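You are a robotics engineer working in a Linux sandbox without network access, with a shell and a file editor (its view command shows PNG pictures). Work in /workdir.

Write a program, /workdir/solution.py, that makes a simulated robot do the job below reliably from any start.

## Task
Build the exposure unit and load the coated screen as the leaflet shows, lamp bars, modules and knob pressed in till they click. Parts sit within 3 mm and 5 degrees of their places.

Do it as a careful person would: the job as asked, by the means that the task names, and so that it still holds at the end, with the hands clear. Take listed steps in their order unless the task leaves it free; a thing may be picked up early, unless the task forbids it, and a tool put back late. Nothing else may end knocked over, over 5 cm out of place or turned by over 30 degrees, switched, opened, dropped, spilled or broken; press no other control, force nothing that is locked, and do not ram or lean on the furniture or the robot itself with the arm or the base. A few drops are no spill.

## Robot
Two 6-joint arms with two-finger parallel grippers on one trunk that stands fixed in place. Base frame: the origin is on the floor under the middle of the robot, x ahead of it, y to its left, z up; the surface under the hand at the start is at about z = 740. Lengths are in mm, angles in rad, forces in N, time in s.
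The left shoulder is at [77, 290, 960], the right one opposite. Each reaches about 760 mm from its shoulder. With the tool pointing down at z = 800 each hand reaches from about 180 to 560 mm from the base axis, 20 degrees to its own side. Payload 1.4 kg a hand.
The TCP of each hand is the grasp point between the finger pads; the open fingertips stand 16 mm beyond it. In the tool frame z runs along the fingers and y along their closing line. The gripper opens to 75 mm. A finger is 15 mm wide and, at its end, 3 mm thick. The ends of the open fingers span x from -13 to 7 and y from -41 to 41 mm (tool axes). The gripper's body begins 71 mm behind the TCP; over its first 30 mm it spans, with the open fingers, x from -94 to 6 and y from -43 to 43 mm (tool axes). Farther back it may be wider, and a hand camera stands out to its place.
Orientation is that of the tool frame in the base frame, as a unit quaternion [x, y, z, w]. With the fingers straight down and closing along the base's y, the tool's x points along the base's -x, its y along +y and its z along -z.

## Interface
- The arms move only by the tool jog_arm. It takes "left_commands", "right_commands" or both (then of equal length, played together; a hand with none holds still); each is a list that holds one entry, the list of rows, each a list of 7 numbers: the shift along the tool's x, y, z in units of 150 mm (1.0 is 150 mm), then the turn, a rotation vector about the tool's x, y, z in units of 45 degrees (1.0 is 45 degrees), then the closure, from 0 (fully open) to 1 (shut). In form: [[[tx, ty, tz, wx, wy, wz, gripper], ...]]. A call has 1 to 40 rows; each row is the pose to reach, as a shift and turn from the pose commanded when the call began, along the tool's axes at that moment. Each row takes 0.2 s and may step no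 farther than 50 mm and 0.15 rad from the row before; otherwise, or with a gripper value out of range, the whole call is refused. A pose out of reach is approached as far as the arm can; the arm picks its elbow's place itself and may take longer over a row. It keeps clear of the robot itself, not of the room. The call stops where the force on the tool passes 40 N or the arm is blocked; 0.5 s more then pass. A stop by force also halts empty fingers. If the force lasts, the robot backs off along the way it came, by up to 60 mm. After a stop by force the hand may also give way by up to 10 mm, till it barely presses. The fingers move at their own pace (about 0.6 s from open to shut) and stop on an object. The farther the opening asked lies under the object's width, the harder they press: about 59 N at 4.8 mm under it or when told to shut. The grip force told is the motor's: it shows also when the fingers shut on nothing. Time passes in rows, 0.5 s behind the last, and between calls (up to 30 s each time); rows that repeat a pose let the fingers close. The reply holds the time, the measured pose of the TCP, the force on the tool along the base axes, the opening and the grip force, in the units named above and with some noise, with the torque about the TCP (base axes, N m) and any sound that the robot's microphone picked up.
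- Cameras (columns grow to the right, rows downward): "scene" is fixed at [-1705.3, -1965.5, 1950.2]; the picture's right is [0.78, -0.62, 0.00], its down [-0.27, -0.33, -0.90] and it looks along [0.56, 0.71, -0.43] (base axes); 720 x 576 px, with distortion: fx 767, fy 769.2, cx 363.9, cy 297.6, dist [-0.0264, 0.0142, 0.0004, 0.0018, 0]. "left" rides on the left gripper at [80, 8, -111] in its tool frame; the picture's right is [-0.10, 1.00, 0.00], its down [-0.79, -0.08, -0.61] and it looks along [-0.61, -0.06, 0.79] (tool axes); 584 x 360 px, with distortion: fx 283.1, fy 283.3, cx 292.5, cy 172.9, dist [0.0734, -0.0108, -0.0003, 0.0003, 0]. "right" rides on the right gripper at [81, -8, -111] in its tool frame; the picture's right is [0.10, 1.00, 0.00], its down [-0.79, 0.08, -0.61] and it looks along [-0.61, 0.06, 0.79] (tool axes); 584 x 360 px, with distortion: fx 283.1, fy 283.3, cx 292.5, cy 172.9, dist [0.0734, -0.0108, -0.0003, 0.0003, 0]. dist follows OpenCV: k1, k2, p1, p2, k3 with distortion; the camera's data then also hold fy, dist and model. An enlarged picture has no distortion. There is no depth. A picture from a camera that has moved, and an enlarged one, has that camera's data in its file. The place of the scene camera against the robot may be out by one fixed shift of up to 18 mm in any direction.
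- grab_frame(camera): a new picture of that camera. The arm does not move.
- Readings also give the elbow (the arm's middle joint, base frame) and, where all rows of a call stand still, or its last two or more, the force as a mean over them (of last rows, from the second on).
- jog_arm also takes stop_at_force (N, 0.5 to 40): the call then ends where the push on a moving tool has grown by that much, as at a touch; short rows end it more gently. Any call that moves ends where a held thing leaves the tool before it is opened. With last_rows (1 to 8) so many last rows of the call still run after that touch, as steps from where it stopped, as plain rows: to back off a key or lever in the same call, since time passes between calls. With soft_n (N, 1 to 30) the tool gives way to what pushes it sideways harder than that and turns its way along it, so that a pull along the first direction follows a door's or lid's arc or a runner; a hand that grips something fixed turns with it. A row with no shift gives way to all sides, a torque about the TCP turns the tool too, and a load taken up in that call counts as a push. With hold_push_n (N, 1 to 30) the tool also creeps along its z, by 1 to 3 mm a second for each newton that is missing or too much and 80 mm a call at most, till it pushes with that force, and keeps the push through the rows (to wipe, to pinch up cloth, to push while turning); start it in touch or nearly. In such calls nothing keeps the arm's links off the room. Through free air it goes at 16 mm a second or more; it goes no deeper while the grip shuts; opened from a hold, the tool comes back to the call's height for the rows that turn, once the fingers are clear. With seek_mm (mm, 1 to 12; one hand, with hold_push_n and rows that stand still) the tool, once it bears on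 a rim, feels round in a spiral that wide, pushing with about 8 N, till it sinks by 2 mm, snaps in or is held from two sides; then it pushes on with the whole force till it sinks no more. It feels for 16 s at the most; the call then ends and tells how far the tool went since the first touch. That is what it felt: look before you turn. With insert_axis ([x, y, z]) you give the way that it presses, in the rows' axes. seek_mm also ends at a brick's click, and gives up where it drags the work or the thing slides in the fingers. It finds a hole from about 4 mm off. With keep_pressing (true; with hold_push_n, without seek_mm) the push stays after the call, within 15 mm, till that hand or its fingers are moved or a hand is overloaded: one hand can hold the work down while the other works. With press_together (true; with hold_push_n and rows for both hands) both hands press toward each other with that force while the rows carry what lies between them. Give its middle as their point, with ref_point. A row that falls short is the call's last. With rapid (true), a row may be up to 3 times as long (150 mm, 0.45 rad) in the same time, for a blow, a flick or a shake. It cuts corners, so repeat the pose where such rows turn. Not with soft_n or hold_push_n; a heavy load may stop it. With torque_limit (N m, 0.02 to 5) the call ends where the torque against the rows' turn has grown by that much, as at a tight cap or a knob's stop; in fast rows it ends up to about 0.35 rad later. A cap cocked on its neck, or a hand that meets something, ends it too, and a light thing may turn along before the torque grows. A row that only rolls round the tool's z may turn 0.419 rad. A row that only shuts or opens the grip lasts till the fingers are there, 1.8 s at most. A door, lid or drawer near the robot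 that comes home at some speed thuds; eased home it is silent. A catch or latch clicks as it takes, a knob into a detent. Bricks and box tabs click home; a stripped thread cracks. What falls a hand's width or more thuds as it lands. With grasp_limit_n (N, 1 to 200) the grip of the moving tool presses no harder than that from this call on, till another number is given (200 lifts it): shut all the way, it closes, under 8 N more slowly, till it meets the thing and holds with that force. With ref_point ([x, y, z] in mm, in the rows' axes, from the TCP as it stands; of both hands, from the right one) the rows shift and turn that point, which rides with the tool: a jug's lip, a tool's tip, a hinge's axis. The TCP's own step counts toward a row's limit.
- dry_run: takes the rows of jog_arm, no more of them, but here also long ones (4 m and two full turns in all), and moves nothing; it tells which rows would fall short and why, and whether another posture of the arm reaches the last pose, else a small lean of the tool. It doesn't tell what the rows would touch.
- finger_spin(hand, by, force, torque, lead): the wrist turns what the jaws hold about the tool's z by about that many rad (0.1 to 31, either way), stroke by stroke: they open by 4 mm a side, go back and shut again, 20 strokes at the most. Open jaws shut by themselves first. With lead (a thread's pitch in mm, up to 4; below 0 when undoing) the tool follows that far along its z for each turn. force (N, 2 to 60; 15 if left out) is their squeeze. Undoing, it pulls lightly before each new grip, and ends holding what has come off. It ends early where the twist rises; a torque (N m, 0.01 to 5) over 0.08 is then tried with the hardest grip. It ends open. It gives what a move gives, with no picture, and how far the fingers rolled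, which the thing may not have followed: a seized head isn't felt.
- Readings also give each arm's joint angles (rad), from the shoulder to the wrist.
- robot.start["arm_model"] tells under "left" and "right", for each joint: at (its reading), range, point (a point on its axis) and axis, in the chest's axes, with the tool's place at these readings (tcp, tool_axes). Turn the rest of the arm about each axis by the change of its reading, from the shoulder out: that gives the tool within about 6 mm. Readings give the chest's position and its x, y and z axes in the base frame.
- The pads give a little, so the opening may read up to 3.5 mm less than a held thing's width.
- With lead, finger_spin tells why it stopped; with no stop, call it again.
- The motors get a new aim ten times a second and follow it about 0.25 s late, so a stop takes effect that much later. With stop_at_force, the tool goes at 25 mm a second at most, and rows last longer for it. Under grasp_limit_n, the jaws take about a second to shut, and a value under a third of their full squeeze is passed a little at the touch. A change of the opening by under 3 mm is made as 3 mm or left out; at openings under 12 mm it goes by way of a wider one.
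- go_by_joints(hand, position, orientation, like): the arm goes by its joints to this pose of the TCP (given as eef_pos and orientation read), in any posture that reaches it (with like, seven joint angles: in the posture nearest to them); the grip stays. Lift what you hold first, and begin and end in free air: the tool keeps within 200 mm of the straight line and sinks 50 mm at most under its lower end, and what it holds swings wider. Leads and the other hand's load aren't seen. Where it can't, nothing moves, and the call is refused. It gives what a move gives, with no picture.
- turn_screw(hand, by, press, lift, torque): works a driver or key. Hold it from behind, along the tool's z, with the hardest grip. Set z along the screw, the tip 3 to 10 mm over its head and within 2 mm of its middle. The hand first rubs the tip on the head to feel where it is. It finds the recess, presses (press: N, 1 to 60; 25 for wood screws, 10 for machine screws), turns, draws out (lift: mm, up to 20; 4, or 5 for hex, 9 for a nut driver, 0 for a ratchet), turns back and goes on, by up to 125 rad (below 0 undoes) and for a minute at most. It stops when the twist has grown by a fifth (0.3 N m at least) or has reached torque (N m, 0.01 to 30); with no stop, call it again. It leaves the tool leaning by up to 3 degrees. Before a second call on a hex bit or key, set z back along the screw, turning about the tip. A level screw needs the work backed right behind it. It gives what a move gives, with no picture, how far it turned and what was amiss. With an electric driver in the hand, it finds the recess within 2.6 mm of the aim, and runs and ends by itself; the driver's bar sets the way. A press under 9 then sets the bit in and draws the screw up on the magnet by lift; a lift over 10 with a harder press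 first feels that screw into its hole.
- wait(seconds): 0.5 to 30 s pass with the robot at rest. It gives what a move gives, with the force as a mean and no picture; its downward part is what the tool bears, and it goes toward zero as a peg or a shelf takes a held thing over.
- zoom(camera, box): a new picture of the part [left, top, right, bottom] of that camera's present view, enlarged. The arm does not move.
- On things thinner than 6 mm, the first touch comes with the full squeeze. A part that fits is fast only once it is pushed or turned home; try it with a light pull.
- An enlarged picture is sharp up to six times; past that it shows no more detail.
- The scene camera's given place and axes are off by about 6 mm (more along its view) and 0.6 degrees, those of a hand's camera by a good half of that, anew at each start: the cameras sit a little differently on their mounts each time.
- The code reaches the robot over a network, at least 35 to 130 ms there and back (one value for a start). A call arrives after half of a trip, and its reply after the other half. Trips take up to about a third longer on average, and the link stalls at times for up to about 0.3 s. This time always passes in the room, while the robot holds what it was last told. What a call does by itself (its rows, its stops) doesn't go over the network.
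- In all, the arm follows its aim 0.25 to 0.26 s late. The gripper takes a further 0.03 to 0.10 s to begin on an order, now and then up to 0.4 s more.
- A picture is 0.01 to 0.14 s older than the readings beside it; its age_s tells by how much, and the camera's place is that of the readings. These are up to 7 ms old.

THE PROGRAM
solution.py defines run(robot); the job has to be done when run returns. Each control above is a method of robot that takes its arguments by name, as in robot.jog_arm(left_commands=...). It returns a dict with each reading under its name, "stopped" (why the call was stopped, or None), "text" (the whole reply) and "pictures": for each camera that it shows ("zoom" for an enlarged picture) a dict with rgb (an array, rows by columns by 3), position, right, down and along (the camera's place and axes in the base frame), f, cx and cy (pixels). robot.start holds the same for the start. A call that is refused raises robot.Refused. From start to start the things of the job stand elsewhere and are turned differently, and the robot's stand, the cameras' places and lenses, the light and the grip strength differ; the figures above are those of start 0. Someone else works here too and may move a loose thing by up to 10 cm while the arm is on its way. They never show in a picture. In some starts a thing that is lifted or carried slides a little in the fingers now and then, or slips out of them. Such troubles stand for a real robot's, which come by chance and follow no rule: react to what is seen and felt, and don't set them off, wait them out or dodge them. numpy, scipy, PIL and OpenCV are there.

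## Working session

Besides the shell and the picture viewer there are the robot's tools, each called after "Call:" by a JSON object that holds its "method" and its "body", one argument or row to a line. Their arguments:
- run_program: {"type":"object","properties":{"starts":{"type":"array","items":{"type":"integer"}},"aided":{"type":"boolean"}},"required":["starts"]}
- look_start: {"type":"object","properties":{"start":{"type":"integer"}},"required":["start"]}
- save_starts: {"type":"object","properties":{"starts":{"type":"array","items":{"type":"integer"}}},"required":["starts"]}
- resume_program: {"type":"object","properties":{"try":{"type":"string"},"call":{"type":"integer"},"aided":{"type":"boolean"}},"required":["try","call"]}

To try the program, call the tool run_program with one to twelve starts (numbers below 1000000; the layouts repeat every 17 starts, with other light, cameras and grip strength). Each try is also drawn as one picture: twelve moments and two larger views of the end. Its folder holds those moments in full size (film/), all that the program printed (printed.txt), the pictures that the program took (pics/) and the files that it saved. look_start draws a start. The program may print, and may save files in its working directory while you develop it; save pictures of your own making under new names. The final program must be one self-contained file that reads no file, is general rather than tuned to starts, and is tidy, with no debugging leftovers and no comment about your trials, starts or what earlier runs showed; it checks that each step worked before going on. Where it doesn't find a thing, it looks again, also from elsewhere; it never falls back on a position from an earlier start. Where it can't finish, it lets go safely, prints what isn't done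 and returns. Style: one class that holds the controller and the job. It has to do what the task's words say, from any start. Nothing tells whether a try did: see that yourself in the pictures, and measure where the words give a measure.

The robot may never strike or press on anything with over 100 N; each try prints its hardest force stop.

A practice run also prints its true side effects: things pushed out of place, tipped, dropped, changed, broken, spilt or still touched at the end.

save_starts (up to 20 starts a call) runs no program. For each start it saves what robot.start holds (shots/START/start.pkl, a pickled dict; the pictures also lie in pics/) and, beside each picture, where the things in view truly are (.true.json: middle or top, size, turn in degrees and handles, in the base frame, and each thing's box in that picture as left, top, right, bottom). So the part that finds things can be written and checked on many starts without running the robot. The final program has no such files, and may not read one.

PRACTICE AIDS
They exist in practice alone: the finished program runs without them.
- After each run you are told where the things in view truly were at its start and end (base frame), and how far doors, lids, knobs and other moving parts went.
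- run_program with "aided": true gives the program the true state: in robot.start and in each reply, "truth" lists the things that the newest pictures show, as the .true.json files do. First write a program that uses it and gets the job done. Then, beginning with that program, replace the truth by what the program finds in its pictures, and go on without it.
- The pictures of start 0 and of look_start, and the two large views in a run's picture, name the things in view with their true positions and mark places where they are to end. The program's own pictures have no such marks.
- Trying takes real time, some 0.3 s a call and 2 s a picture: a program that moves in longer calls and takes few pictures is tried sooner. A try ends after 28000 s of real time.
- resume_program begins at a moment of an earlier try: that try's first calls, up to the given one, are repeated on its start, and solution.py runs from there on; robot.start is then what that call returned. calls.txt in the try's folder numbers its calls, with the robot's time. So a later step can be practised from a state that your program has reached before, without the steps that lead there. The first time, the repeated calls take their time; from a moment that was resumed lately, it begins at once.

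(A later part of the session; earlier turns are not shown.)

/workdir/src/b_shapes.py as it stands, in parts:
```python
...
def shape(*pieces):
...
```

Call:
{"method": "run_program", "body": {
  "starts": [100,101,102,103,104,105,106,107,108,109,110,111],
  "aided": false
}}

```text
start 100: the program ran to its end; ended at 1366 s after 885 calls; force stops 0; side effects: none; picture: runs/032_start100/film.png
truly, at the start (base frame, mm): exposure unit case middle [488.0, 47.0, 759.0], turned 90.0 degrees; corner post middle [319.0, 213.0, 771.0], turned 151.0 degrees; corner post middle [525.0, 238.0, 780.0], turned -114.0 degrees; corner post middle [491.0, 288.0, 780.0], turned -56.0 degrees; corner post middle [425.0, 294.0, 780.0], turned -31.0 degrees; framed glass pane middle [582.0, 428.0, 755.0], turned 132.0 degrees; coated screen middle [353.0, 408.0, 758.0], turned -94.0 degrees; pressure pad middle [567.0, -191.0, 780.0], turned -87.0 degrees; ring weight middle [637.0, -306.0, 758.0], turned -31.0 degrees; lamp bar middle [482.0, -195.0, 757.0], turned -87.0 degrees; lamp bar middle [420.0, -220.0, 757.0], turned 54.0 degrees; lamp bar middle [301.0, -139.0, 757.0], turned 110.0 degrees; lamp bar middle [350.0, -201.0, 757.0], turned -87.0 degrees; lamp driver middle [508.0, -297.0, 764.0], turned 22.0 degrees; cooling fan middle [388.0, -308.0, 758.0], turned -168.0 degrees; switch module middle [293.0, -321.0, 760.0], turned -96.0 degrees
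truly, at the end (base frame, mm): exposure unit case middle [466.0, 49.0, 759.0], turned 91.0 degrees; corner post middle [536.0, 96.0, 783.0], turned 26.0 degrees; corner post middle [397.0, -78.0, 783.0], turned -12.0 degrees; corner post middle [539.0, -76.0, 783.0], turned 80.0 degrees; corner post middle [394.0, 94.0, 783.0], turned -111.0 degrees; framed glass pane middle [467.0, 9.0, 813.0], turned 91.0 degrees; coated screen middle [467.0, 9.0, 819.0], turned 91.0 degrees; pressure pad middle [467.0, 9.0, 843.0], turned 91.0 degrees; ring weight middle [467.0, 9.0, 845.0], turned 98.0 degrees; lamp bar middle [449.0, 8.0, 760.0], turned 91.0 degrees; lamp bar middle [521.0, 9.0, 760.0], turned 91.0 degrees; lamp bar middle [413.0, 8.0, 760.0], turned 91.0 degrees; lamp bar middle [485.0, 9.0, 760.0], turned 91.0 degrees; lamp driver middle [397.0, 148.0, 781.0], turned 90.0 degrees; cooling fan middle [453.0, 149.0, 775.0], turned 91.0 degrees; switch module middle [527.0, 132.0, 778.0], turned -89.0 degrees
Trying again, as the bar is no longer where it was.
The unit is built and the screen is loaded.

start 101: the program ran to its end; ended at 1985 s after 1251 calls; force stops 0; side effects: none; picture: runs/032_start101/film.png
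truly, at the start (base frame, mm): exposure unit case middle [542.0, 5.0, 759.0], turned -86.0 degrees; corner post middle [500.0, 268.0, 780.0], turned 70.0 degrees; corner post middle [419.0, 209.0, 780.0], turned -71.0 degrees; corner post middle [488.0, 229.0, 780.0], turned -56.0 degrees; corner post middle [542.0, 285.0, 780.0], turned 87.0 degrees; framed glass pane middle [615.0, 401.0, 755.0], turned -11.0 degrees; coated screen middle [398.0, 394.0, 758.0], turned 166.0 degrees; pressure pad middle [605.0, -235.0, 780.0], turned -89.0 degrees; ring weight middle [449.0, -384.0, 760.0], turned -53.0 degrees; lamp bar middle [520.0, -237.0, 757.0], turned -89.0 degrees; lamp bar middle [476.0, -238.0, 757.0], turned -89.0 degrees; lamp bar middle [432.0, -238.0, 757.0], turned -89.0 degrees; lamp bar middle [333.0, -210.0, 757.0], turned -130.0 degrees; lamp driver middle [561.0, -345.0, 764.0], turned 44.0 degrees; cooling fan middle [684.0, -422.0, 753.0], turned -49.0 degrees; switch module middle [579.0, -439.0, 752.0], turned 169.0 degrees
truly, at the end (base frame, mm): exposure unit case middle [514.0, 16.0, 759.0], turned -85.0 degrees; corner post middle [447.0, -36.0, 783.0], turned -170.0 degrees; corner post middle [588.0, -25.0, 783.0], turned -52.0 degrees; corner post middle [432.0, 135.0, 783.0], turned 113.0 degrees; framed glass pane middle [512.0, 55.0, 813.0], turned -85.0 degrees; coated screen middle [512.0, 55.0, 819.0], turned 95.0 degrees; pressure pad middle [511.0, 55.0, 843.0], turned -86.0 degrees; ring weight middle [511.0, 55.0, 845.0], turned -161.0 degrees; lamp bar middle [457.0, 51.0, 760.0], turned -85.0 degrees; lamp driver middle [590.0, -78.0, 781.0], turned 95.0 degrees; switch module middle [459.0, -71.0, 778.0], turned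 -175.0 degrees; timer knob middle [462.0, -111.0, 776.0], turned 176.0 degrees; red peg middle [370.0, -500.0, 748.0], turned -20.0 degrees; red peg middle [370.0, -578.0, 748.0], turned 10.0 degrees; red peg middle [370.0, -656.0, 748.0], turned -8.0 degrees; parts board middle [501.0, 323.0, 750.0], turned -91.0 degrees
Trying again, as the fingers did not get the switch.
Trying again, as the fingers did not get the switch.
The unit is built and the screen is loaded.

start 102: the program ran to its end; ended at 1584 s after 1002 calls; force stops 0; side effects: none; picture: runs/032_start102/film.png
truly, at the start (base frame, mm): exposure unit case middle [464.0, 43.0, 759.0], turned -92.0 degrees; corner post middle [509.0, 194.0, 767.0], turned 175.0 degrees; corner post middle [381.0, 253.0, 780.0], turned -90.0 degrees; corner post middle [298.0, 181.0, 748.0], turned -171.0 degrees; corner post middle [290.0, 234.0, 780.0], turned -90.0 degrees; framed glass pane middle [592.0, 409.0, 755.0], turned -39.0 degrees; coated screen middle [349.0, 394.0, 758.0], turned -135.0 degrees; pressure pad middle [570.0, -190.0, 780.0], turned -90.0 degrees; ring weight middle [418.0, -314.0, 760.0], turned -16.0 degrees; lamp bar middle [485.0, -190.0, 757.0], turned -90.0 degrees; lamp bar middle [441.0, -190.0, 757.0], turned -90.0 degrees; lamp bar middle [397.0, -190.0, 757.0], turned -90.0 degrees; lamp bar middle [302.0, -247.0, 757.0], turned 179.0 degrees; lamp driver middle [637.0, -384.0, 758.0], turned -149.0 degrees; cooling fan middle [266.0, -359.0, 756.0], turned -161.0 degrees; switch module middle [520.0, -347.0, 760.0], turned -56.0 degrees
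truly, at the end (base frame, mm): exposure unit case middle [435.0, 49.0, 759.0], turned -91.0 degrees; corner post middle [366.0, 176.0, 783.0], turned -174.0 degrees; corner post middle [508.0, 173.0, 783.0], turned 103.0 degrees; corner post middle [504.0, 1.0, 783.0], turned 23.0 degrees; corner post middle [363.0, 4.0, 783.0], turned -135.0 degrees; framed glass pane middle [436.0, 90.0, 813.0], turned -91.0 degrees; coated screen middle [435.0, 89.0, 819.0], turned 89.0 degrees; pressure pad middle [437.0, 89.0, 843.0], turned 90.0 degrees; ring weight middle [436.0, 90.0, 845.0], turned 17.0 degrees; lamp bar middle [417.0, 89.0, 760.0], turned -91.0 degrees; lamp bar middle [453.0, 88.0, 760.0], turned -91.0 degrees; lamp bar middle [489.0, 87.0, 760.0], turned -91.0 degrees; lamp bar middle [381.0, 90.0, 760.0], turned -91.0 degrees; lamp driver middle [501.0, -53.0, 781.0], turned 89.0 degrees; cooling fan middle [445.0, -52.0, 775.0], turned -91.0 degrees; switch module middle [371.0, -32.0, 778.0], turned -91.0 degrees
Trying again, as the pad is no longer where it was.
The unit is built and the screen is loaded.

start 103: the program ran to its end; ended at 1714 s after 1094 calls; force stops 0; side effects: none; picture: runs/032_start103/film.png
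truly, at the start (base frame, mm): exposure unit case middle [533.0, 40.0, 759.0], turned -92.0 degrees; corner post middle [368.0, 211.0, 771.0], turned -28.0 degrees; corner post middle [290.0, 237.0, 780.0], turned -17.0 degrees; corner post middle [482.0, 241.0, 780.0], turned 17.0 degrees; corner post middle [415.0, 195.0, 748.0], turned 6.0 degrees; framed glass pane middle [552.0, 382.0, 755.0], turned 7.0 degrees; coated screen middle [363.0, 396.0, 758.0], turned -84.0 degrees; pressure pad middle [570.0, -190.0, 780.0], turned -90.0 degrees; ring weight middle [624.0, -380.0, 757.0], turned -143.0 degrees; lamp bar middle [485.0, -190.0, 757.0], turned -90.0 degrees; lamp bar middle [319.0, -135.0, 757.0], turned -32.0 degrees; lamp bar middle [369.0, -311.0, 757.0], turned 180.0 degrees; lamp bar middle [422.0, -398.0, 747.0], turned -10.0 degrees; lamp driver middle [498.0, -306.0, 764.0], turned 47.0 degrees; cooling fan middle [343.0, -261.0, 758.0], turned -174.0 degrees; switch module middle [445.0, -191.0, 760.0], turned -173.0 degrees
truly, at the end (base frame, mm): exposure unit case middle [509.0, 41.0, 759.0], turned -91.0 degrees; corner post middle [441.0, 169.0, 783.0], turned -35.0 degrees; corner post middle [438.0, -3.0, 783.0], turned 150.0 degrees; corner post middle [583.0, 166.0, 783.0], turned 56.0 degrees; corner post middle [580.0, -6.0, 783.0], turned 83.0 degrees; framed glass pane middle [511.0, 81.0, 813.0], turned -91.0 degrees; coated screen middle [511.0, 81.0, 819.0], turned 89.0 degrees; pressure pad middle [511.0, 81.0, 843.0], turned 89.0 degrees; ring weight middle [512.0, 81.0, 845.0], turned -143.0 degrees; lamp bar middle [528.0, 81.0, 760.0], turned -91.0 degrees; lamp bar middle [456.0, 82.0, 760.0], turned 89.0 degrees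; lamp bar middle [492.0, 82.0, 760.0], turned -91.0 degrees; lamp bar middle [564.0, 80.0, 760.0], turned 89.0 degrees; lamp driver middle [576.0, -60.0, 781.0], turned 89.0 degrees; cooling fan middle [520.0, -59.0, 775.0], turned 89.0 degrees; switch module middle [446.0, -40.0, 778.0], turned -91.0 degrees
Trying again, as the left arm was stopped (out of reach).
The unit is built and the screen is loaded.

start 104: the program ran to its end; ended at 1832 s after 1226 calls; force stops 0; side effects: none; picture: runs/032_start104/film.png
truly, at the start (base frame, mm): exposure unit case middle [490.0, 104.0, 759.0], turned -89.0 degrees; corner post middle [311.0, 461.0, 771.0], turned 98.0 degrees; corner post middle [453.0, 388.0, 780.0], turned -59.0 degrees; corner post middle [343.0, 234.0, 748.0], turned 0.0 degrees; corner post middle [499.0, 310.0, 780.0], turned -92.0 degrees; framed glass pane middle [626.0, 487.0, 755.0], turned 155.0 degrees; coated screen middle [419.0, 506.0, 758.0], turned 90.0 degrees; pressure pad middle [610.0, -150.0, 780.0], turned -84.0 degrees; ring weight middle [687.0, -323.0, 758.0], turned -16.0 degrees; lamp bar middle [526.0, -159.0, 757.0], turned -84.0 degrees; lamp bar middle [482.0, -163.0, 757.0], turned -84.0 degrees; lamp bar middle [335.0, -79.0, 754.0], turned -60.0 degrees; lamp bar middle [356.0, -218.0, 757.0], turned -8.0 degrees; lamp driver middle [554.0, -324.0, 764.0], turned -25.0 degrees; cooling fan middle [474.0, -294.0, 758.0], turned -84.0 degrees; switch module middle [376.0, -327.0, 760.0], turned -176.0 degrees
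truly, at the end (base frame, mm): exposure unit case middle [468.0, 102.0, 759.0], turned -89.0 degrees; corner post middle [395.0, 227.0, 783.0], turned -78.0 degrees; corner post middle [537.0, 229.0, 783.0], turned 102.0 degrees; corner post middle [539.0, 57.0, 783.0], turned 157.0 degrees; corner post middle [397.0, 56.0, 783.0], turned -80.0 degrees; framed glass pane middle [469.0, 143.0, 813.0], turned 91.0 degrees; coated screen middle [469.0, 142.0, 819.0], turned -89.0 degrees; pressure pad middle [468.0, 142.0, 843.0], turned 91.0 degrees; ring weight middle [469.0, 142.0, 845.0], turned -104.0 degrees; lamp bar middle [486.0, 143.0, 760.0], turned 91.0 degrees; lamp bar middle [522.0, 143.0, 760.0], turned -90.0 degrees; lamp bar middle [414.0, 142.0, 760.0], turned 91.0 degrees; lamp bar middle [450.0, 142.0, 760.0], turned 91.0 degrees; lamp driver middle [537.0, 3.0, 781.0], turned -90.0 degrees; cooling fan middle [481.0, 3.0, 775.0], turned 1.0 degrees; switch module middle [407.0, 20.0, 778.0], turned 91.0 degrees
Trying again, as the bar does not go in.
Trying again, as the fingers did not get the post.
The unit is built and the screen is loaded.

start 105: the program ran to its end; ended at 1273 s after 810 calls; force stops 0; side effects: none; picture: runs/032_start105/film.png
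truly, at the start (base frame, mm): exposure unit case middle [482.0, 48.0, 759.0], turned -94.0 degrees; corner post middle [387.0, 280.0, 780.0], turned 60.0 degrees; corner post middle [436.0, 266.0, 780.0], turned -89.0 degrees; corner post middle [314.0, 384.0, 771.0], turned -28.0 degrees; corner post middle [316.0, 233.0, 771.0], turned 72.0 degrees; framed glass pane middle [587.0, 412.0, 755.0], turned -79.0 degrees; coated screen middle [408.0, 393.0, 758.0], turned -89.0 degrees; pressure pad middle [623.0, -194.0, 780.0], turned -89.0 degrees; ring weight middle [658.0, -320.0, 760.0], turned -12.0 degrees; lamp bar middle [538.0, -196.0, 757.0], turned -89.0 degrees; lamp bar middle [338.0, -146.0, 757.0], turned 103.0 degrees; lamp bar middle [450.0, -198.0, 757.0], turned -89.0 degrees; lamp bar middle [406.0, -198.0, 757.0], turned -89.0 degrees; lamp driver middle [337.0, -379.0, 764.0], turned -176.0 degrees; cooling fan middle [481.0, -293.0, 758.0], turned -179.0 degrees; switch module middle [554.0, -330.0, 760.0], turned -94.0 degrees
truly, at the end (base frame, mm): exposure unit case middle [455.0, 49.0, 759.0], turned -94.0 degrees; corner post middle [522.0, -1.0, 783.0], turned -148.0 degrees; corner post middle [381.0, 8.0, 783.0], turned 76.0 degrees; corner post middle [392.0, 180.0, 783.0], turned 177.0 degrees; corner post middle [534.0, 171.0, 783.0], turned -57.0 degrees; framed glass pane middle [458.0, 89.0, 813.0], turned -94.0 degrees; coated screen middle [458.0, 89.0, 819.0], turned 86.0 degrees; pressure pad middle [457.0, 90.0, 843.0], turned 86.0 degrees; ring weight middle [458.0, 90.0, 845.0], turned 42.0 degrees; lamp bar middle [404.0, 93.0, 760.0], turned -94.0 degrees; lamp bar middle [511.0, 86.0, 760.0], turned 86.0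 degrees; lamp bar middle [440.0, 90.0, 760.0], turned -94.0 degrees; lamp bar middle [475.0, 88.0, 760.0], turned -94.0 degrees; cooling fan middle [460.0, -51.0, 775.0], turned 176.0 degrees; switch module middle [387.0, -28.0, 778.0], turned -4.0 degrees; timer knob middle [385.0, -68.0, 776.0], turned -5.0 degrees
The unit is built and the screen is loaded.

start 106: the program ran to its end; ended at 1353 s after 902 calls; force stops 0; side effects: none; picture: runs/032_start106/film.png
truly, at the start (base frame, mm): exposure unit case middle [450.0, 50.0, 759.0], turned -90.0 degrees; corner post middle [486.0, 290.0, 780.0], turned -39.0 degrees; corner post middle [302.0, 214.0, 771.0], turned 21.0 degrees; corner post middle [558.0, 318.0, 780.0], turned 60.0 degrees; corner post middle [393.0, 247.0, 780.0], turned -155.0 degrees; framed glass pane middle [570.0, 450.0, 755.0], turned 83.0 degrees; coated screen middle [333.0, 453.0, 758.0], turned 101.0 degrees; pressure pad middle [577.0, -174.0, 780.0], turned 83.0 degrees; ring weight middle [533.0, -330.0, 760.0], turned 11.0 degrees; lamp bar middle [479.0, -192.0, 757.0], turned -90.0 degrees; lamp bar middle [435.0, -192.0, 757.0], turned -90.0 degrees; lamp bar middle [391.0, -193.0, 757.0], turned -90.0 degrees; lamp bar middle [310.0, -154.0, 757.0], turned -180.0 degrees; lamp driver middle [311.0, -382.0, 762.0], turned -49.0 degrees; cooling fan middle [430.0, -385.0, 755.0], turned 68.0 degrees; switch module middle [368.0, -286.0, 760.0], turned 35.0 degrees
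truly, at the end (base frame, mm): exposure unit case middle [423.0, 57.0, 759.0], turned -89.0 degrees; corner post middle [350.0, 182.0, 783.0], turned 173.0 degrees; corner post middle [492.0, 184.0, 783.0], turned -57.0 degrees; corner post middle [352.0, 10.0, 783.0], turned -23.0 degrees; corner post middle [494.0, 11.0, 783.0], turned 142.0 degrees; framed glass pane middle [423.0, 97.0, 813.0], turned 91.0 degrees; coated screen middle [422.0, 97.0, 819.0], turned -89.0 degrees; pressure pad middle [422.0, 97.0, 843.0], turned 91.0 degrees; ring weight middle [422.0, 97.0, 845.0], turned 38.0 degrees; lamp bar middle [368.0, 96.0, 760.0], turned -89.0 degrees; lamp driver middle [492.0, -43.0, 781.0], turned 91.0 degrees; cooling fan middle [436.0, -43.0, 775.0], turned -179.0 degrees; timer knob middle [362.0, -66.0, 776.0], turned -131.0 degrees; red peg middle [320.0, -450.0, 748.0], turned -20.0 degrees; red peg middle [320.0, -528.0, 748.0], turned 10.0 degrees; red peg middle [320.0, -606.0, 748.0], turned -8.0 degrees
Trying again, as the fan is no longer where it was.
Trying again, as the screen does not sit in its place.
The unit is built and the screen is loaded.

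start 107: the program ran to its end; ended at 1234 s after 718 calls; force stops 0; side effects: none; picture: runs/032_start107/film.png
truly, at the start (base frame, mm): exposure unit case middle [530.0, 210.0, 759.0], turned -89.0 degrees; corner post middle [546.0, 413.0, 780.0], turned -19.0 degrees; corner post middle [670.0, 360.0, 771.0], turned 53.0 degrees; corner post middle [385.0, 362.0, 771.0], turned -106.0 degrees; corner post middle [454.0, 469.0, 780.0], turned 171.0 degrees; framed glass pane middle [650.0, 562.0, 755.0], turned -172.0 degrees; coated screen middle [377.0, 588.0, 758.0], turned -109.0 degrees; pressure pad middle [617.0, -39.0, 780.0], turned -92.0 degrees; ring weight middle [644.0, -224.0, 759.0], turned 135.0 degrees; lamp bar middle [297.0, -177.0, 747.0], turned -88.0 degrees; lamp bar middle [513.0, -14.0, 757.0], turned 62.0 degrees; lamp bar middle [444.0, -31.0, 757.0], turned -92.0 degrees; lamp bar middle [340.0, -10.0, 757.0], turned -144.0 degrees; lamp driver middle [674.0, -151.0, 763.0], turned 8.0 degrees; cooling fan middle [407.0, -218.0, 756.0], turned -78.0 degrees; switch module middle [560.0, -160.0, 760.0], turned -21.0 degrees
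truly, at the end (base frame, mm): exposure unit case middle [401.0, 212.0, 759.0], turned -89.0 degrees; corner post middle [546.0, 413.0, 780.0], turned -19.0 degrees; corner post middle [670.0, 360.0, 771.0], turned 53.0 degrees; corner post middle [407.0, 20.0, 757.0], turned -58.0 degrees; corner post middle [454.0, 469.0, 780.0], turned 171.0 degrees; framed glass pane middle [650.0, 562.0, 755.0], turned -172.0 degrees; coated screen middle [377.0, 588.0, 758.0], turned -109.0 degrees; pressure pad middle [617.0, -39.0, 780.0], turned -92.0 degrees; ring weight middle [644.0, -224.0, 759.0], turned 135.0 degrees; lamp bar middle [438.0, -51.0, 756.0], turned 59.0 degrees; lamp bar middle [383.0, 252.0, 760.0], turned -89.0 degrees; lamp bar middle [455.0, 253.0, 760.0], turned -89.0 degrees; lamp bar middle [347.0, 252.0, 760.0], turned -89.0 degrees; lamp driver middle [675.0, -151.0, 762.0], turned 7.0 degrees; cooling fan middle [407.0, -219.0, 755.0], turned -79.0 degrees; switch module middle [560.0, -160.0, 760.0], turned -21.0 degrees
Giving up.
Not in place: 1 x bar, 1 x fan, 1 x driver, 1 x knob, 1 x switch, 4 x post, 1 x pane, 1 x screen, 1 x pad, 1 x weight

start 108: the program ran to its end; ended at 1828 s after 1136 calls; force stops 0; side effects: none; picture: runs/032_start108/film.png
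truly, at the start (base frame, mm): exposure unit case middle [531.0, -1.0, 759.0], turned -90.0 degrees; corner post middle [561.0, 147.0, 770.0], turned -128.0 degrees; corner post middle [311.0, 226.0, 771.0], turned -44.0 degrees; corner post middle [310.0, 342.0, 771.0], turned 170.0 degrees; corner post middle [517.0, 146.0, 770.0], turned -13.0 degrees; framed glass pane middle [590.0, 295.0, 755.0], turned -90.0 degrees; coated screen middle [405.0, 330.0, 758.0], turned -90.0 degrees; pressure pad middle [614.0, -263.0, 780.0], turned -94.0 degrees; ring weight middle [592.0, -413.0, 760.0], turned -150.0 degrees; lamp bar middle [332.0, -176.0, 757.0], turned 118.0 degrees; lamp bar middle [482.0, -280.0, 757.0], turned 74.0 degrees; lamp bar middle [534.0, -271.0, 757.0], turned -103.0 degrees; lamp bar middle [407.0, -282.0, 757.0], turned -98.0 degrees; lamp driver middle [526.0, -388.0, 764.0], turned -94.0 degrees; cooling fan middle [466.0, -402.0, 758.0], turned 93.0 degrees; switch module middle [361.0, -406.0, 760.0], turned 112.0 degrees
truly, at the end (base frame, mm): exposure unit case middle [504.0, 6.0, 759.0], turned -90.0 degrees; corner post middle [575.0, -40.0, 783.0], turned 124.0 degrees; corner post middle [433.0, 132.0, 783.0], turned -171.0 degrees; corner post middle [575.0, 133.0, 783.0], turned -122.0 degrees; corner post middle [433.0, -40.0, 783.0], turned -89.0 degrees; framed glass pane middle [505.0, 45.0, 813.0], turned -90.0 degrees; coated screen middle [505.0, 45.0, 819.0], turned -90.0 degrees; pressure pad middle [505.0, 45.0, 843.0], turned -91.0 degrees; ring weight middle [505.0, 45.0, 845.0], turned 135.0 degrees; lamp bar middle [486.0, 46.0, 760.0], turned 90.0 degrees; lamp bar middle [522.0, 46.0, 760.0], turned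 90.0 degrees; lamp bar middle [558.0, 46.0, 760.0], turned -90.0 degrees; lamp bar middle [450.0, 46.0, 760.0], turned 90.0 degrees; lamp driver middle [573.0, -93.0, 781.0], turned 90.0 degrees; cooling fan middle [517.0, -94.0, 775.0], turned 90.0 degrees; switch module middle [442.0, -76.0, 778.0], turned -90.0 degrees
The unit is built and the screen is loaded.

start 109: the program ran to its end; ended at 1671 s after 1025 calls; force stops 0; side effects: none; picture: runs/032_start109/film.png
truly, at the start (base frame, mm): exposure unit case middle [512.0, 195.0, 759.0], turned -89.0 degrees; corner post middle [441.0, 435.0, 780.0], turned -135.0 degrees; corner post middle [413.0, 383.0, 771.0], turned -3.0 degrees; corner post middle [315.0, 558.0, 771.0], turned 59.0 degrees; corner post middle [350.0, 387.0, 771.0], turned 136.0 degrees; framed glass pane middle [615.0, 583.0, 755.0], turned 81.0 degrees; coated screen middle [412.0, 574.0, 758.0], turned -91.0 degrees; pressure pad middle [615.0, -58.0, 780.0], turned -74.0 degrees; ring weight middle [691.0, -196.0, 757.0], turned 65.0 degrees; lamp bar middle [535.0, -40.0, 757.0], turned -90.0 degrees; lamp bar middle [491.0, -40.0, 757.0], turned -90.0 degrees; lamp bar middle [447.0, -40.0, 757.0], turned -90.0 degrees; lamp bar middle [354.0, 25.0, 757.0], turned 118.0 degrees; lamp driver middle [543.0, -191.0, 764.0], turned 28.0 degrees; cooling fan middle [368.0, -81.0, 758.0], turned 44.0 degrees; switch module middle [328.0, -182.0, 760.0], turned 133.0 degrees
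truly, at the end (base frame, mm): exposure unit case middle [486.0, 195.0, 759.0], turned -89.0 degrees; corner post middle [557.0, 151.0, 783.0], turned 12.0 degrees; corner post middle [554.0, 323.0, 783.0], turned 102.0 degrees; corner post middle [412.0, 320.0, 783.0], turned 103.0 degrees; framed glass pane middle [486.0, 236.0, 813.0], turned 91.0 degrees; coated screen middle [485.0, 236.0, 819.0], turned -89.0 degrees; pressure pad middle [485.0, 236.0, 843.0], turned 92.0 degrees; ring weight middle [485.0, 236.0, 845.0], turned -39.0 degrees; lamp bar middle [539.0, 236.0, 760.0], turned 91.0 degrees; lamp bar middle [467.0, 235.0, 760.0], turned 91.0 degrees; lamp bar middle [431.0, 235.0, 760.0], turned -89.0 degrees; lamp bar middle [503.0, 236.0, 760.0], turned 91.0 degrees; lamp driver middle [555.0, 96.0, 781.0], turned 91.0 degrees; cooling fan middle [499.0, 96.0, 775.0], turned -89.0 degrees; timer knob middle [426.0, 72.0, 776.0], turned -179.0 degrees; red peg middle [370.0, -456.0, 748.0], turned -8.0 degrees
The unit is built and the screen is loaded.

start 110: the program ran to its end; ended at 3170 s after 1901 calls; force stops 0; side effects: uv knob on the floor; picture: runs/032_start110/film.png
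truly, at the start (base frame, mm): exposure unit case middle [500.0, 50.0, 759.0], turned -90.0 degrees; corner post middle [349.0, 205.0, 771.0], turned 64.0 degrees; corner post middle [386.0, 268.0, 780.0], turned -143.0 degrees; corner post middle [461.0, 211.0, 771.0], turned 88.0 degrees; corner post middle [563.0, 290.0, 780.0], turned 106.0 degrees; framed glass pane middle [606.0, 419.0, 755.0], turned -15.0 degrees; coated screen middle [397.0, 435.0, 758.0], turned 72.0 degrees; pressure pad middle [621.0, -219.0, 780.0], turned -93.0 degrees; ring weight middle [387.0, -366.0, 760.0], turned -171.0 degrees; lamp bar middle [537.0, -215.0, 757.0], turned -93.0 degrees; lamp bar middle [493.0, -213.0, 757.0], turned -93.0 degrees; lamp bar middle [449.0, -211.0, 757.0], turned -93.0 degrees; lamp bar middle [341.0, -194.0, 757.0], turned -89.0 degrees; lamp driver middle [401.0, -240.0, 764.0], turned -103.0 degrees; cooling fan middle [662.0, -371.0, 758.0], turned -147.0 degrees; switch module middle [517.0, -350.0, 760.0], turned -155.0 degrees
truly, at the end (base frame, mm): exposure unit case middle [401.0, 53.0, 759.0], turned -90.0 degrees; corner post middle [461.0, 298.0, 780.0], turned 29.0 degrees; corner post middle [386.0, 268.0, 780.0], turned -143.0 degrees; corner post middle [461.0, 211.0, 771.0], turned 88.0 degrees; corner post middle [563.0, 290.0, 780.0], turned 106.0 degrees; framed glass pane middle [606.0, 419.0, 755.0], turned -15.0 degrees; coated screen middle [397.0, 435.0, 758.0], turned 72.0 degrees; pressure pad middle [621.0, -219.0, 780.0], turned -93.0 degrees; ring weight middle [387.0, -366.0, 760.0], turned -171.0 degrees; lamp bar middle [455.0, 93.0, 760.0], turned -90.0 degrees; lamp bar middle [383.0, 93.0, 760.0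], turned -90.0 degrees; lamp bar middle [347.0, 93.0, 760.0], turned -90.0 degrees; lamp bar middle [419.0, 93.0, 760.0], turned -90.0 degrees; lamp driver middle [468.0, -47.0, 781.0], turned -90.0 degrees; cooling fan middle [412.0, -47.0, 775.0], turned 90.0 degrees; switch module middle [517.0, -350.0, 760.0], turned -155.0 degrees
Trying again, as the fingers did not get the fan.
Trying again, as the knob does not go in.
Trying again, as a knob is not to be found.
Trying again, as a knob is not to be found.
Trying again, as a knob is not to be found.
Trying again, as there is no way to take the knob.
Trying again, as the right arm does not reach.
Trying again, as there is no way to take the knob.
Trying again, as there is no way to take the knob.
Trying again, as the fingers did not get the knob.
Trying again, as the knob is no longer where it was.
Giving up.
Not in place: 1 x knob, 1 x switch, 4 x post, 1 x pane, 1 x screen, 1 x pad, 1 x weight

start 111: the program ran to its end; ended at 1913 s after 1237 calls; force stops 0; side effects: none; picture: runs/032_start111/film.png
truly, at the start (base frame, mm): exposure unit case middle [509.0, 236.0, 759.0], turned 0.0 degrees; corner post middle [634.0, 416.0, 780.0], turned 71.0 degrees; corner post middle [594.0, 378.0, 780.0], turned -70.0 degrees; corner post middle [334.0, 266.0, 771.0], turned -17.0 degrees; corner post middle [409.0, 344.0, 767.0], turned -125.0 degrees; framed glass pane middle [617.0, 578.0, 755.0], turned -41.0 degrees; coated screen middle [378.0, 532.0, 758.0], turned -116.0 degrees; pressure pad middle [617.0, -51.0, 780.0], turned -89.0 degrees; ring weight middle [622.0, -223.0, 760.0], turned 101.0 degrees; lamp bar middle [532.0, -54.0, 757.0], turned -89.0 degrees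; lamp bar middle [490.0, -65.0, 757.0], turned 85.0 degrees; lamp bar middle [444.0, -56.0, 757.0], turned -89.0 degrees; lamp bar middle [400.0, -57.0, 757.0], turned -89.0 degrees; lamp driver middle [460.0, -166.0, 764.0], turned 147.0 degrees; cooling fan middle [330.0, -22.0, 758.0], turned 13.0 degrees; switch module middle [443.0, -231.0, 760.0], turned 138.0 degrees
truly, at the end (base frame, mm): exposure unit case middle [488.0, 240.0, 759.0], turned -2.0 degrees; corner post middle [532.0, 168.0, 783.0], turned 91.0 degrees; corner post middle [364.0, 314.0, 783.0], turned 100.0 degrees; corner post middle [360.0, 172.0, 783.0], turned -68.0 degrees; framed glass pane middle [449.0, 240.0, 813.0], turned 178.0 degrees; coated screen middle [449.0, 241.0, 819.0], turned 179.0 degrees; pressure pad middle [448.0, 240.0, 843.0], turned 179.0 degrees; ring weight middle [449.0, 241.0, 845.0], turned -53.0 degrees; lamp bar middle [449.0, 295.0, 760.0], turned 178.0 degrees; lamp bar middle [448.0, 259.0, 760.0], turned 179.0 degrees; lamp bar middle [447.0, 223.0, 760.0], turned -1.0 degrees; lamp bar middle [446.0, 187.0, 760.0], turned -2.0 degrees; lamp driver middle [590.0, 305.0, 781.0], turned -2.0 degrees; cooling fan middle [588.0, 249.0, 775.0], turned 179.0 degrees; switch module middle [568.0, 176.0, 777.0], turned -91.0 degrees; timer knob middle [608.0, 174.0, 776.0], turned -80.0 degrees
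Trying again, as the pane does not sit in its place.
Trying again, as the left arm was stopped (stopped in row 4 (left hand): the held thing left the tool; the commanded pose is now the measured one).
The unit is built and the screen is loaded.
```

```bash
cd /workdir; mkdir -p old/v032 && cp src/*.py old/v032/; ls runs/032_start110/pics | wc -l; ls runs/032_start110/pics | sed -n '1,6p'; head -c 600 runs/032_start110/calls.txt; grep -n "heard\|snap\|thud" runs/032_start110/calls.txt | cut -c1-150 | head -20; cat show.py
```

```text
1530
000_left.json
000_left.png
000_right.json
000_right.png
000_scene.json
000_scene.png
1 2.6 s jog_arm
2 5.0 s jog_arm
3 6.7 s jog_arm
4 6.8 s zoom
5 8.9 s jog_arm
6 9.0 s zoom
7 11.1 s jog_arm
8 11.2 s zoom
9 13.0 s jog_arm
10 13.2 s zoom
11 15.2 s jog_arm
12 15.3 s zoom
13 17.4 s jog_arm
14 17.5 s zoom
15 21.1 s jog_arm
16 22.9 s jog_arm
17 23.0 s zoom
18 25.0 s jog_arm
19 25.2 s zoom
20 27.2 s jog_arm
21 27.3 s zoom
22 29.2 s jog_arm
23 29.3 s zoom
24 31.4 s jog_arm
25 31.5 s zoom
26 33.5 s jog_arm
27 33.7 s zoom
28 37.0 s jog_arm
29 42.2 s jog_arm
30 45.1 s jog_arm
31 45.2 s zoom
32 47.6 s jog_arm
33 47.7 s zoom
34 50.1 s jog_arm
35 50.2 s zoom
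36 53.4 s jog_arm
37 53.6 s zo"""show.py RUN first last [cols] [scale]: pictures of a dev run with their fits"""
import sys,pickle,cv2,numpy as np,glob
D=pickle.load(open(glob.glob(f'/workdir/runs/{sys.argv[1]}/dev.pkl')[0],'rb'));ns=[]
for r in sys.argv[2].split(','):
    a,*b=map(int,r.split('-'));ns+=[n for n in D['pics'] if a<=n<=(b or [a])[0]]
cols=int(sys.argv[3]) if len(sys.argv)>3 else 3;sc=float(sys.argv[4]) if len(sys.argv)>4 else min(1.5,2.6/cols);ims=[]
for n in ns:
    im=cv2.imdecode(D['pics'][n][0],1);im=cv2.resize(im,None,fx=sc,fy=sc,interpolation=cv2.INTER_AREA if sc<1 else cv2.INTER_CUBIC);tags=[]
    for _,tag,k,px,g in D['shots']:
        if k==n:
            tags.append(tag)
            for u,c in zip(px,g):cv2.circle(im,tuple((((u+.5)*sc-.5)*16).astype(int)),12,((255,255,0) if tag=='held' else (0,255,0)) if c>.2 else (0,0,255),-1,cv2.LINE_AA,4)
    cv2.putText(im,f'{n} '+' '.join(dict.fromkeys(tags)),(3,12),0,.42,(0,255,255),1);ims.append(im)
h=max(i.shape[0] for i in ims);w=max(i.shape[1] for i in ims);M=np.zeros((-(-len(ims)//cols)*h,min(cols,len(ims))*w,3),np.uint8)
for k,i in enumerate(ims):M[k//cols*h:k//cols*h+i.shape[0],k%cols*w:k%cols*w+i.shape[1]]=i
cv2.imwrite('/workdir/m.png',M)
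```

View /workdir/runs/032_start110/film.png

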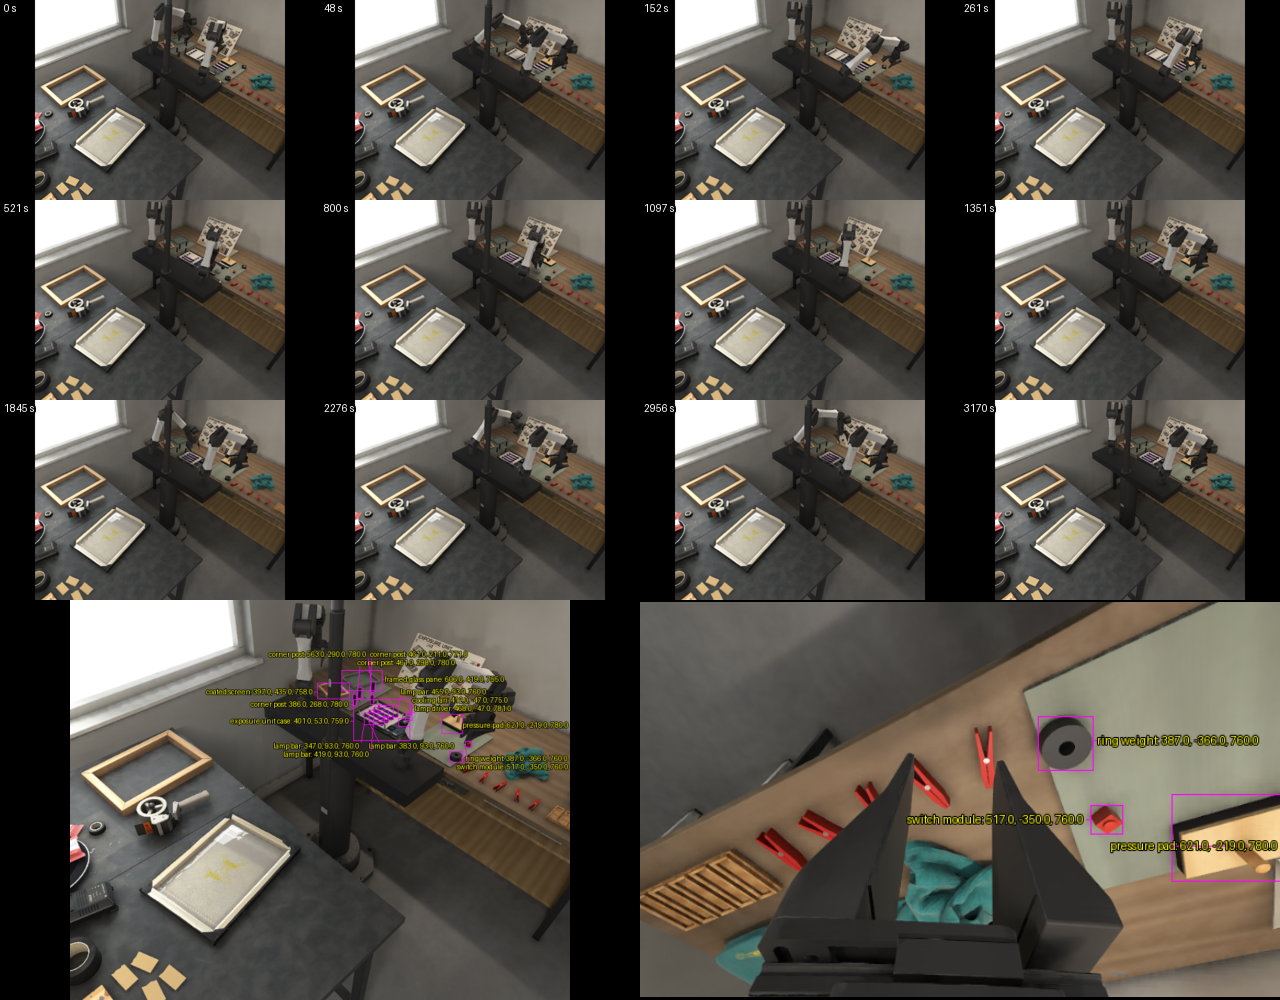

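```bash
cd /workdir && ls runs/032_start110/pics | sed -n '7,12p'; cat > raw.py <<'E'
"""raw.py RUN first last step [cols] [scale]: pictures of a clean run by call number"""
import sys,glob,cv2,numpy as np
d=f'/workdir/runs/{sys.argv[1]}';a,b,st=map(int,sys.argv[2:5]);cols=int(sys.argv[5]) if len(sys.argv)>5 else 6;sc=float(sys.argv[6]) if len(sys.argv)>6 else 2.6/cols
calls=[int(l.split()[0]) for l in open(d+'/calls.txt') if 'zoom' in l];fs=sorted(glob.glob(d+'/pics/*zoom.png'),key=lambda f:int(f.split('/')[-1].split('_')[0]))
print(len(calls),len(fs));ims=[]
for n,f in [(n,f) for n,f in zip(calls,fs) if a<=n<=b][::st]:
    im=cv2.resize(cv2.imread(f),None,fx=sc,fy=sc,interpolation=cv2.INTER_AREA);cv2.putText(im,str(n),(3,12),0,.45,(0,255,255),1);ims.append(im)
h=max(i.shape[0] for i in ims);w=max(i.shape[1] for i in ims);M=np.zeros((-(-len(ims)//cols)*h,min(cols,len(ims))*w,3),np.uint8)
for k,i in enumerate(ims):M[k//cols*h:k//cols*h+i.shape[0],k%cols*w:k%cols*w+i.shape[1]]=i
cv2.imwrite('/workdir/m.png',M)
E
python3 raw.py 032_start110 560 900 4 6
```

```text
005_zoom.json
005_zoom.png
007_zoom.json
007_zoom.png
010_zoom.json
010_zoom.png
762 762
```

View /workdir/m.png

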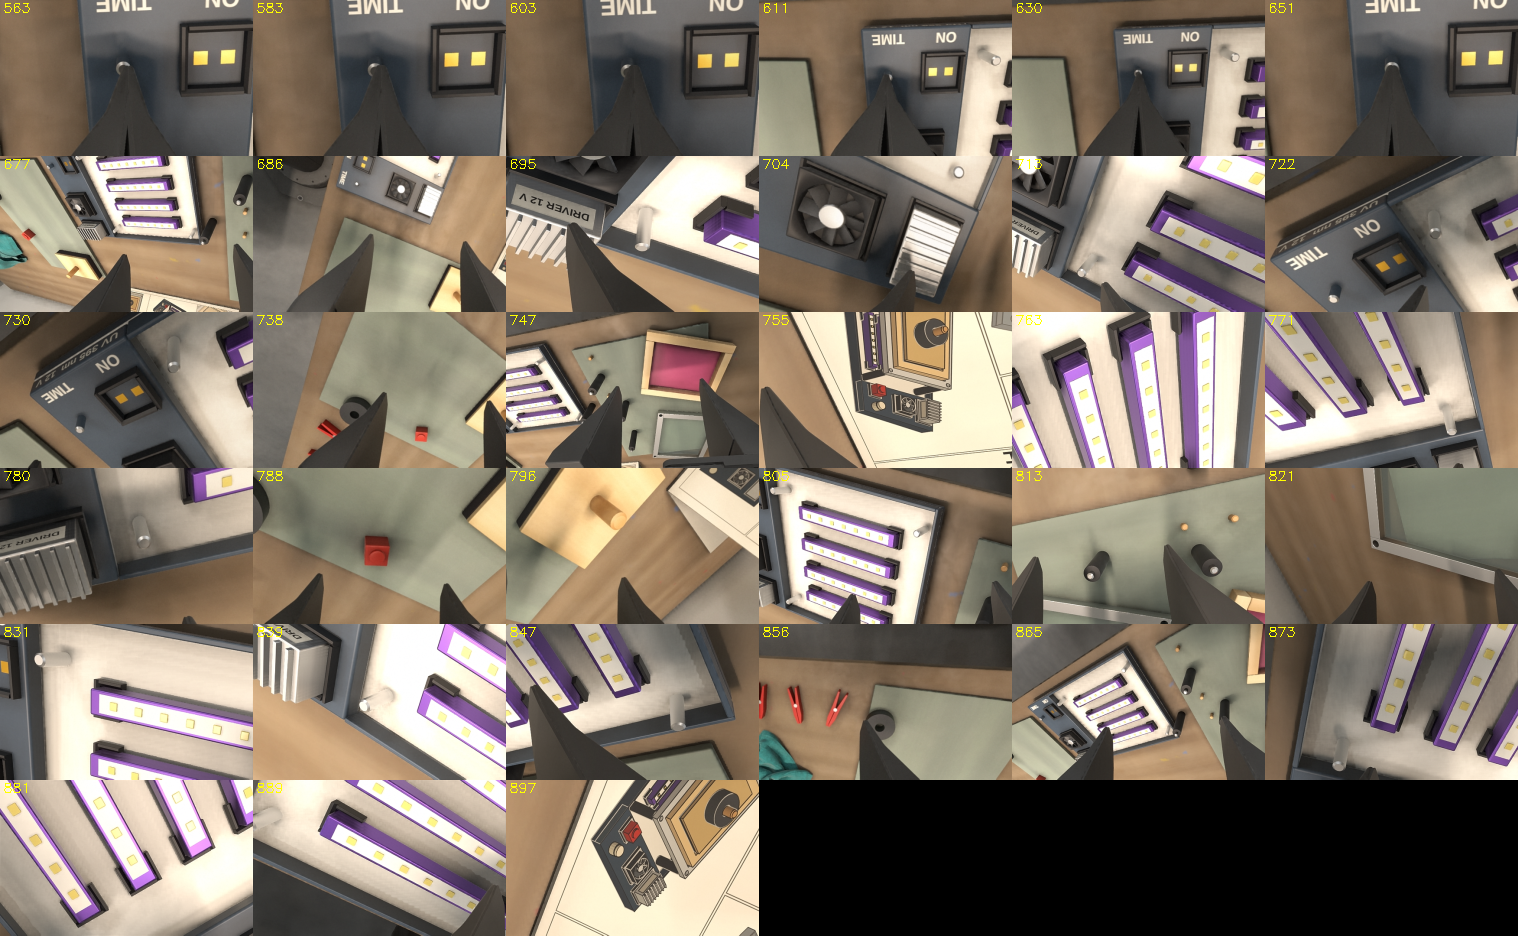

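```bash
cd /workdir && python3 raw.py 032_start110 470 560 1 7; sed -n '495,540p' runs/032_start110/calls.txt | tr '\n' ';'
```

```text
762 762
495 840.1 s jog_arm;496 844.6 s jog_arm;497 846.5 s jog_arm;498 846.6 s zoom;499 848.7 s jog_arm;500 850.1 s jog_arm;501 851.4 s jog_arm;502 853.3 s jog_arm;503 853.4 s zoom;504 854.7 s jog_arm;505 855.9 s jog_arm;506 861.4 s jog_arm;507 863.2 s jog_arm;508 863.3 s zoom;509 863.6 s zoom;510 865.6 s jog_arm;511 865.7 s zoom;512 867.9 s jog_arm;513 868.0 s zoom;514 870.2 s jog_arm;515 870.3 s zoom;516 872.3 s jog_arm;517 873.7 s jog_arm;518 873.9 s zoom;519 875.4 s jog_arm;520 876.5 s jog_arm;521 878.3 s jog_arm;522 878.5 s zoom;523 878.7 s zoom;524 880.9 s jog_arm;525 881.0 s zoom;526 883.2 s jog_arm;527 883.3 s zoom;528 885.2 s jog_arm;529 885.4 s zoom;530 887.5 s jog_arm;531 887.7 s zoom;532 889.6 s jog_arm;533 891.1 s jog_arm;534 891.2 s zoom;535 892.8 s jog_arm;536 893.8 s jog_arm;537 895.6 s jog_arm;538 895.8 s zoom;539 896.0 s zoom;540 898.2 s jog_arm;
```

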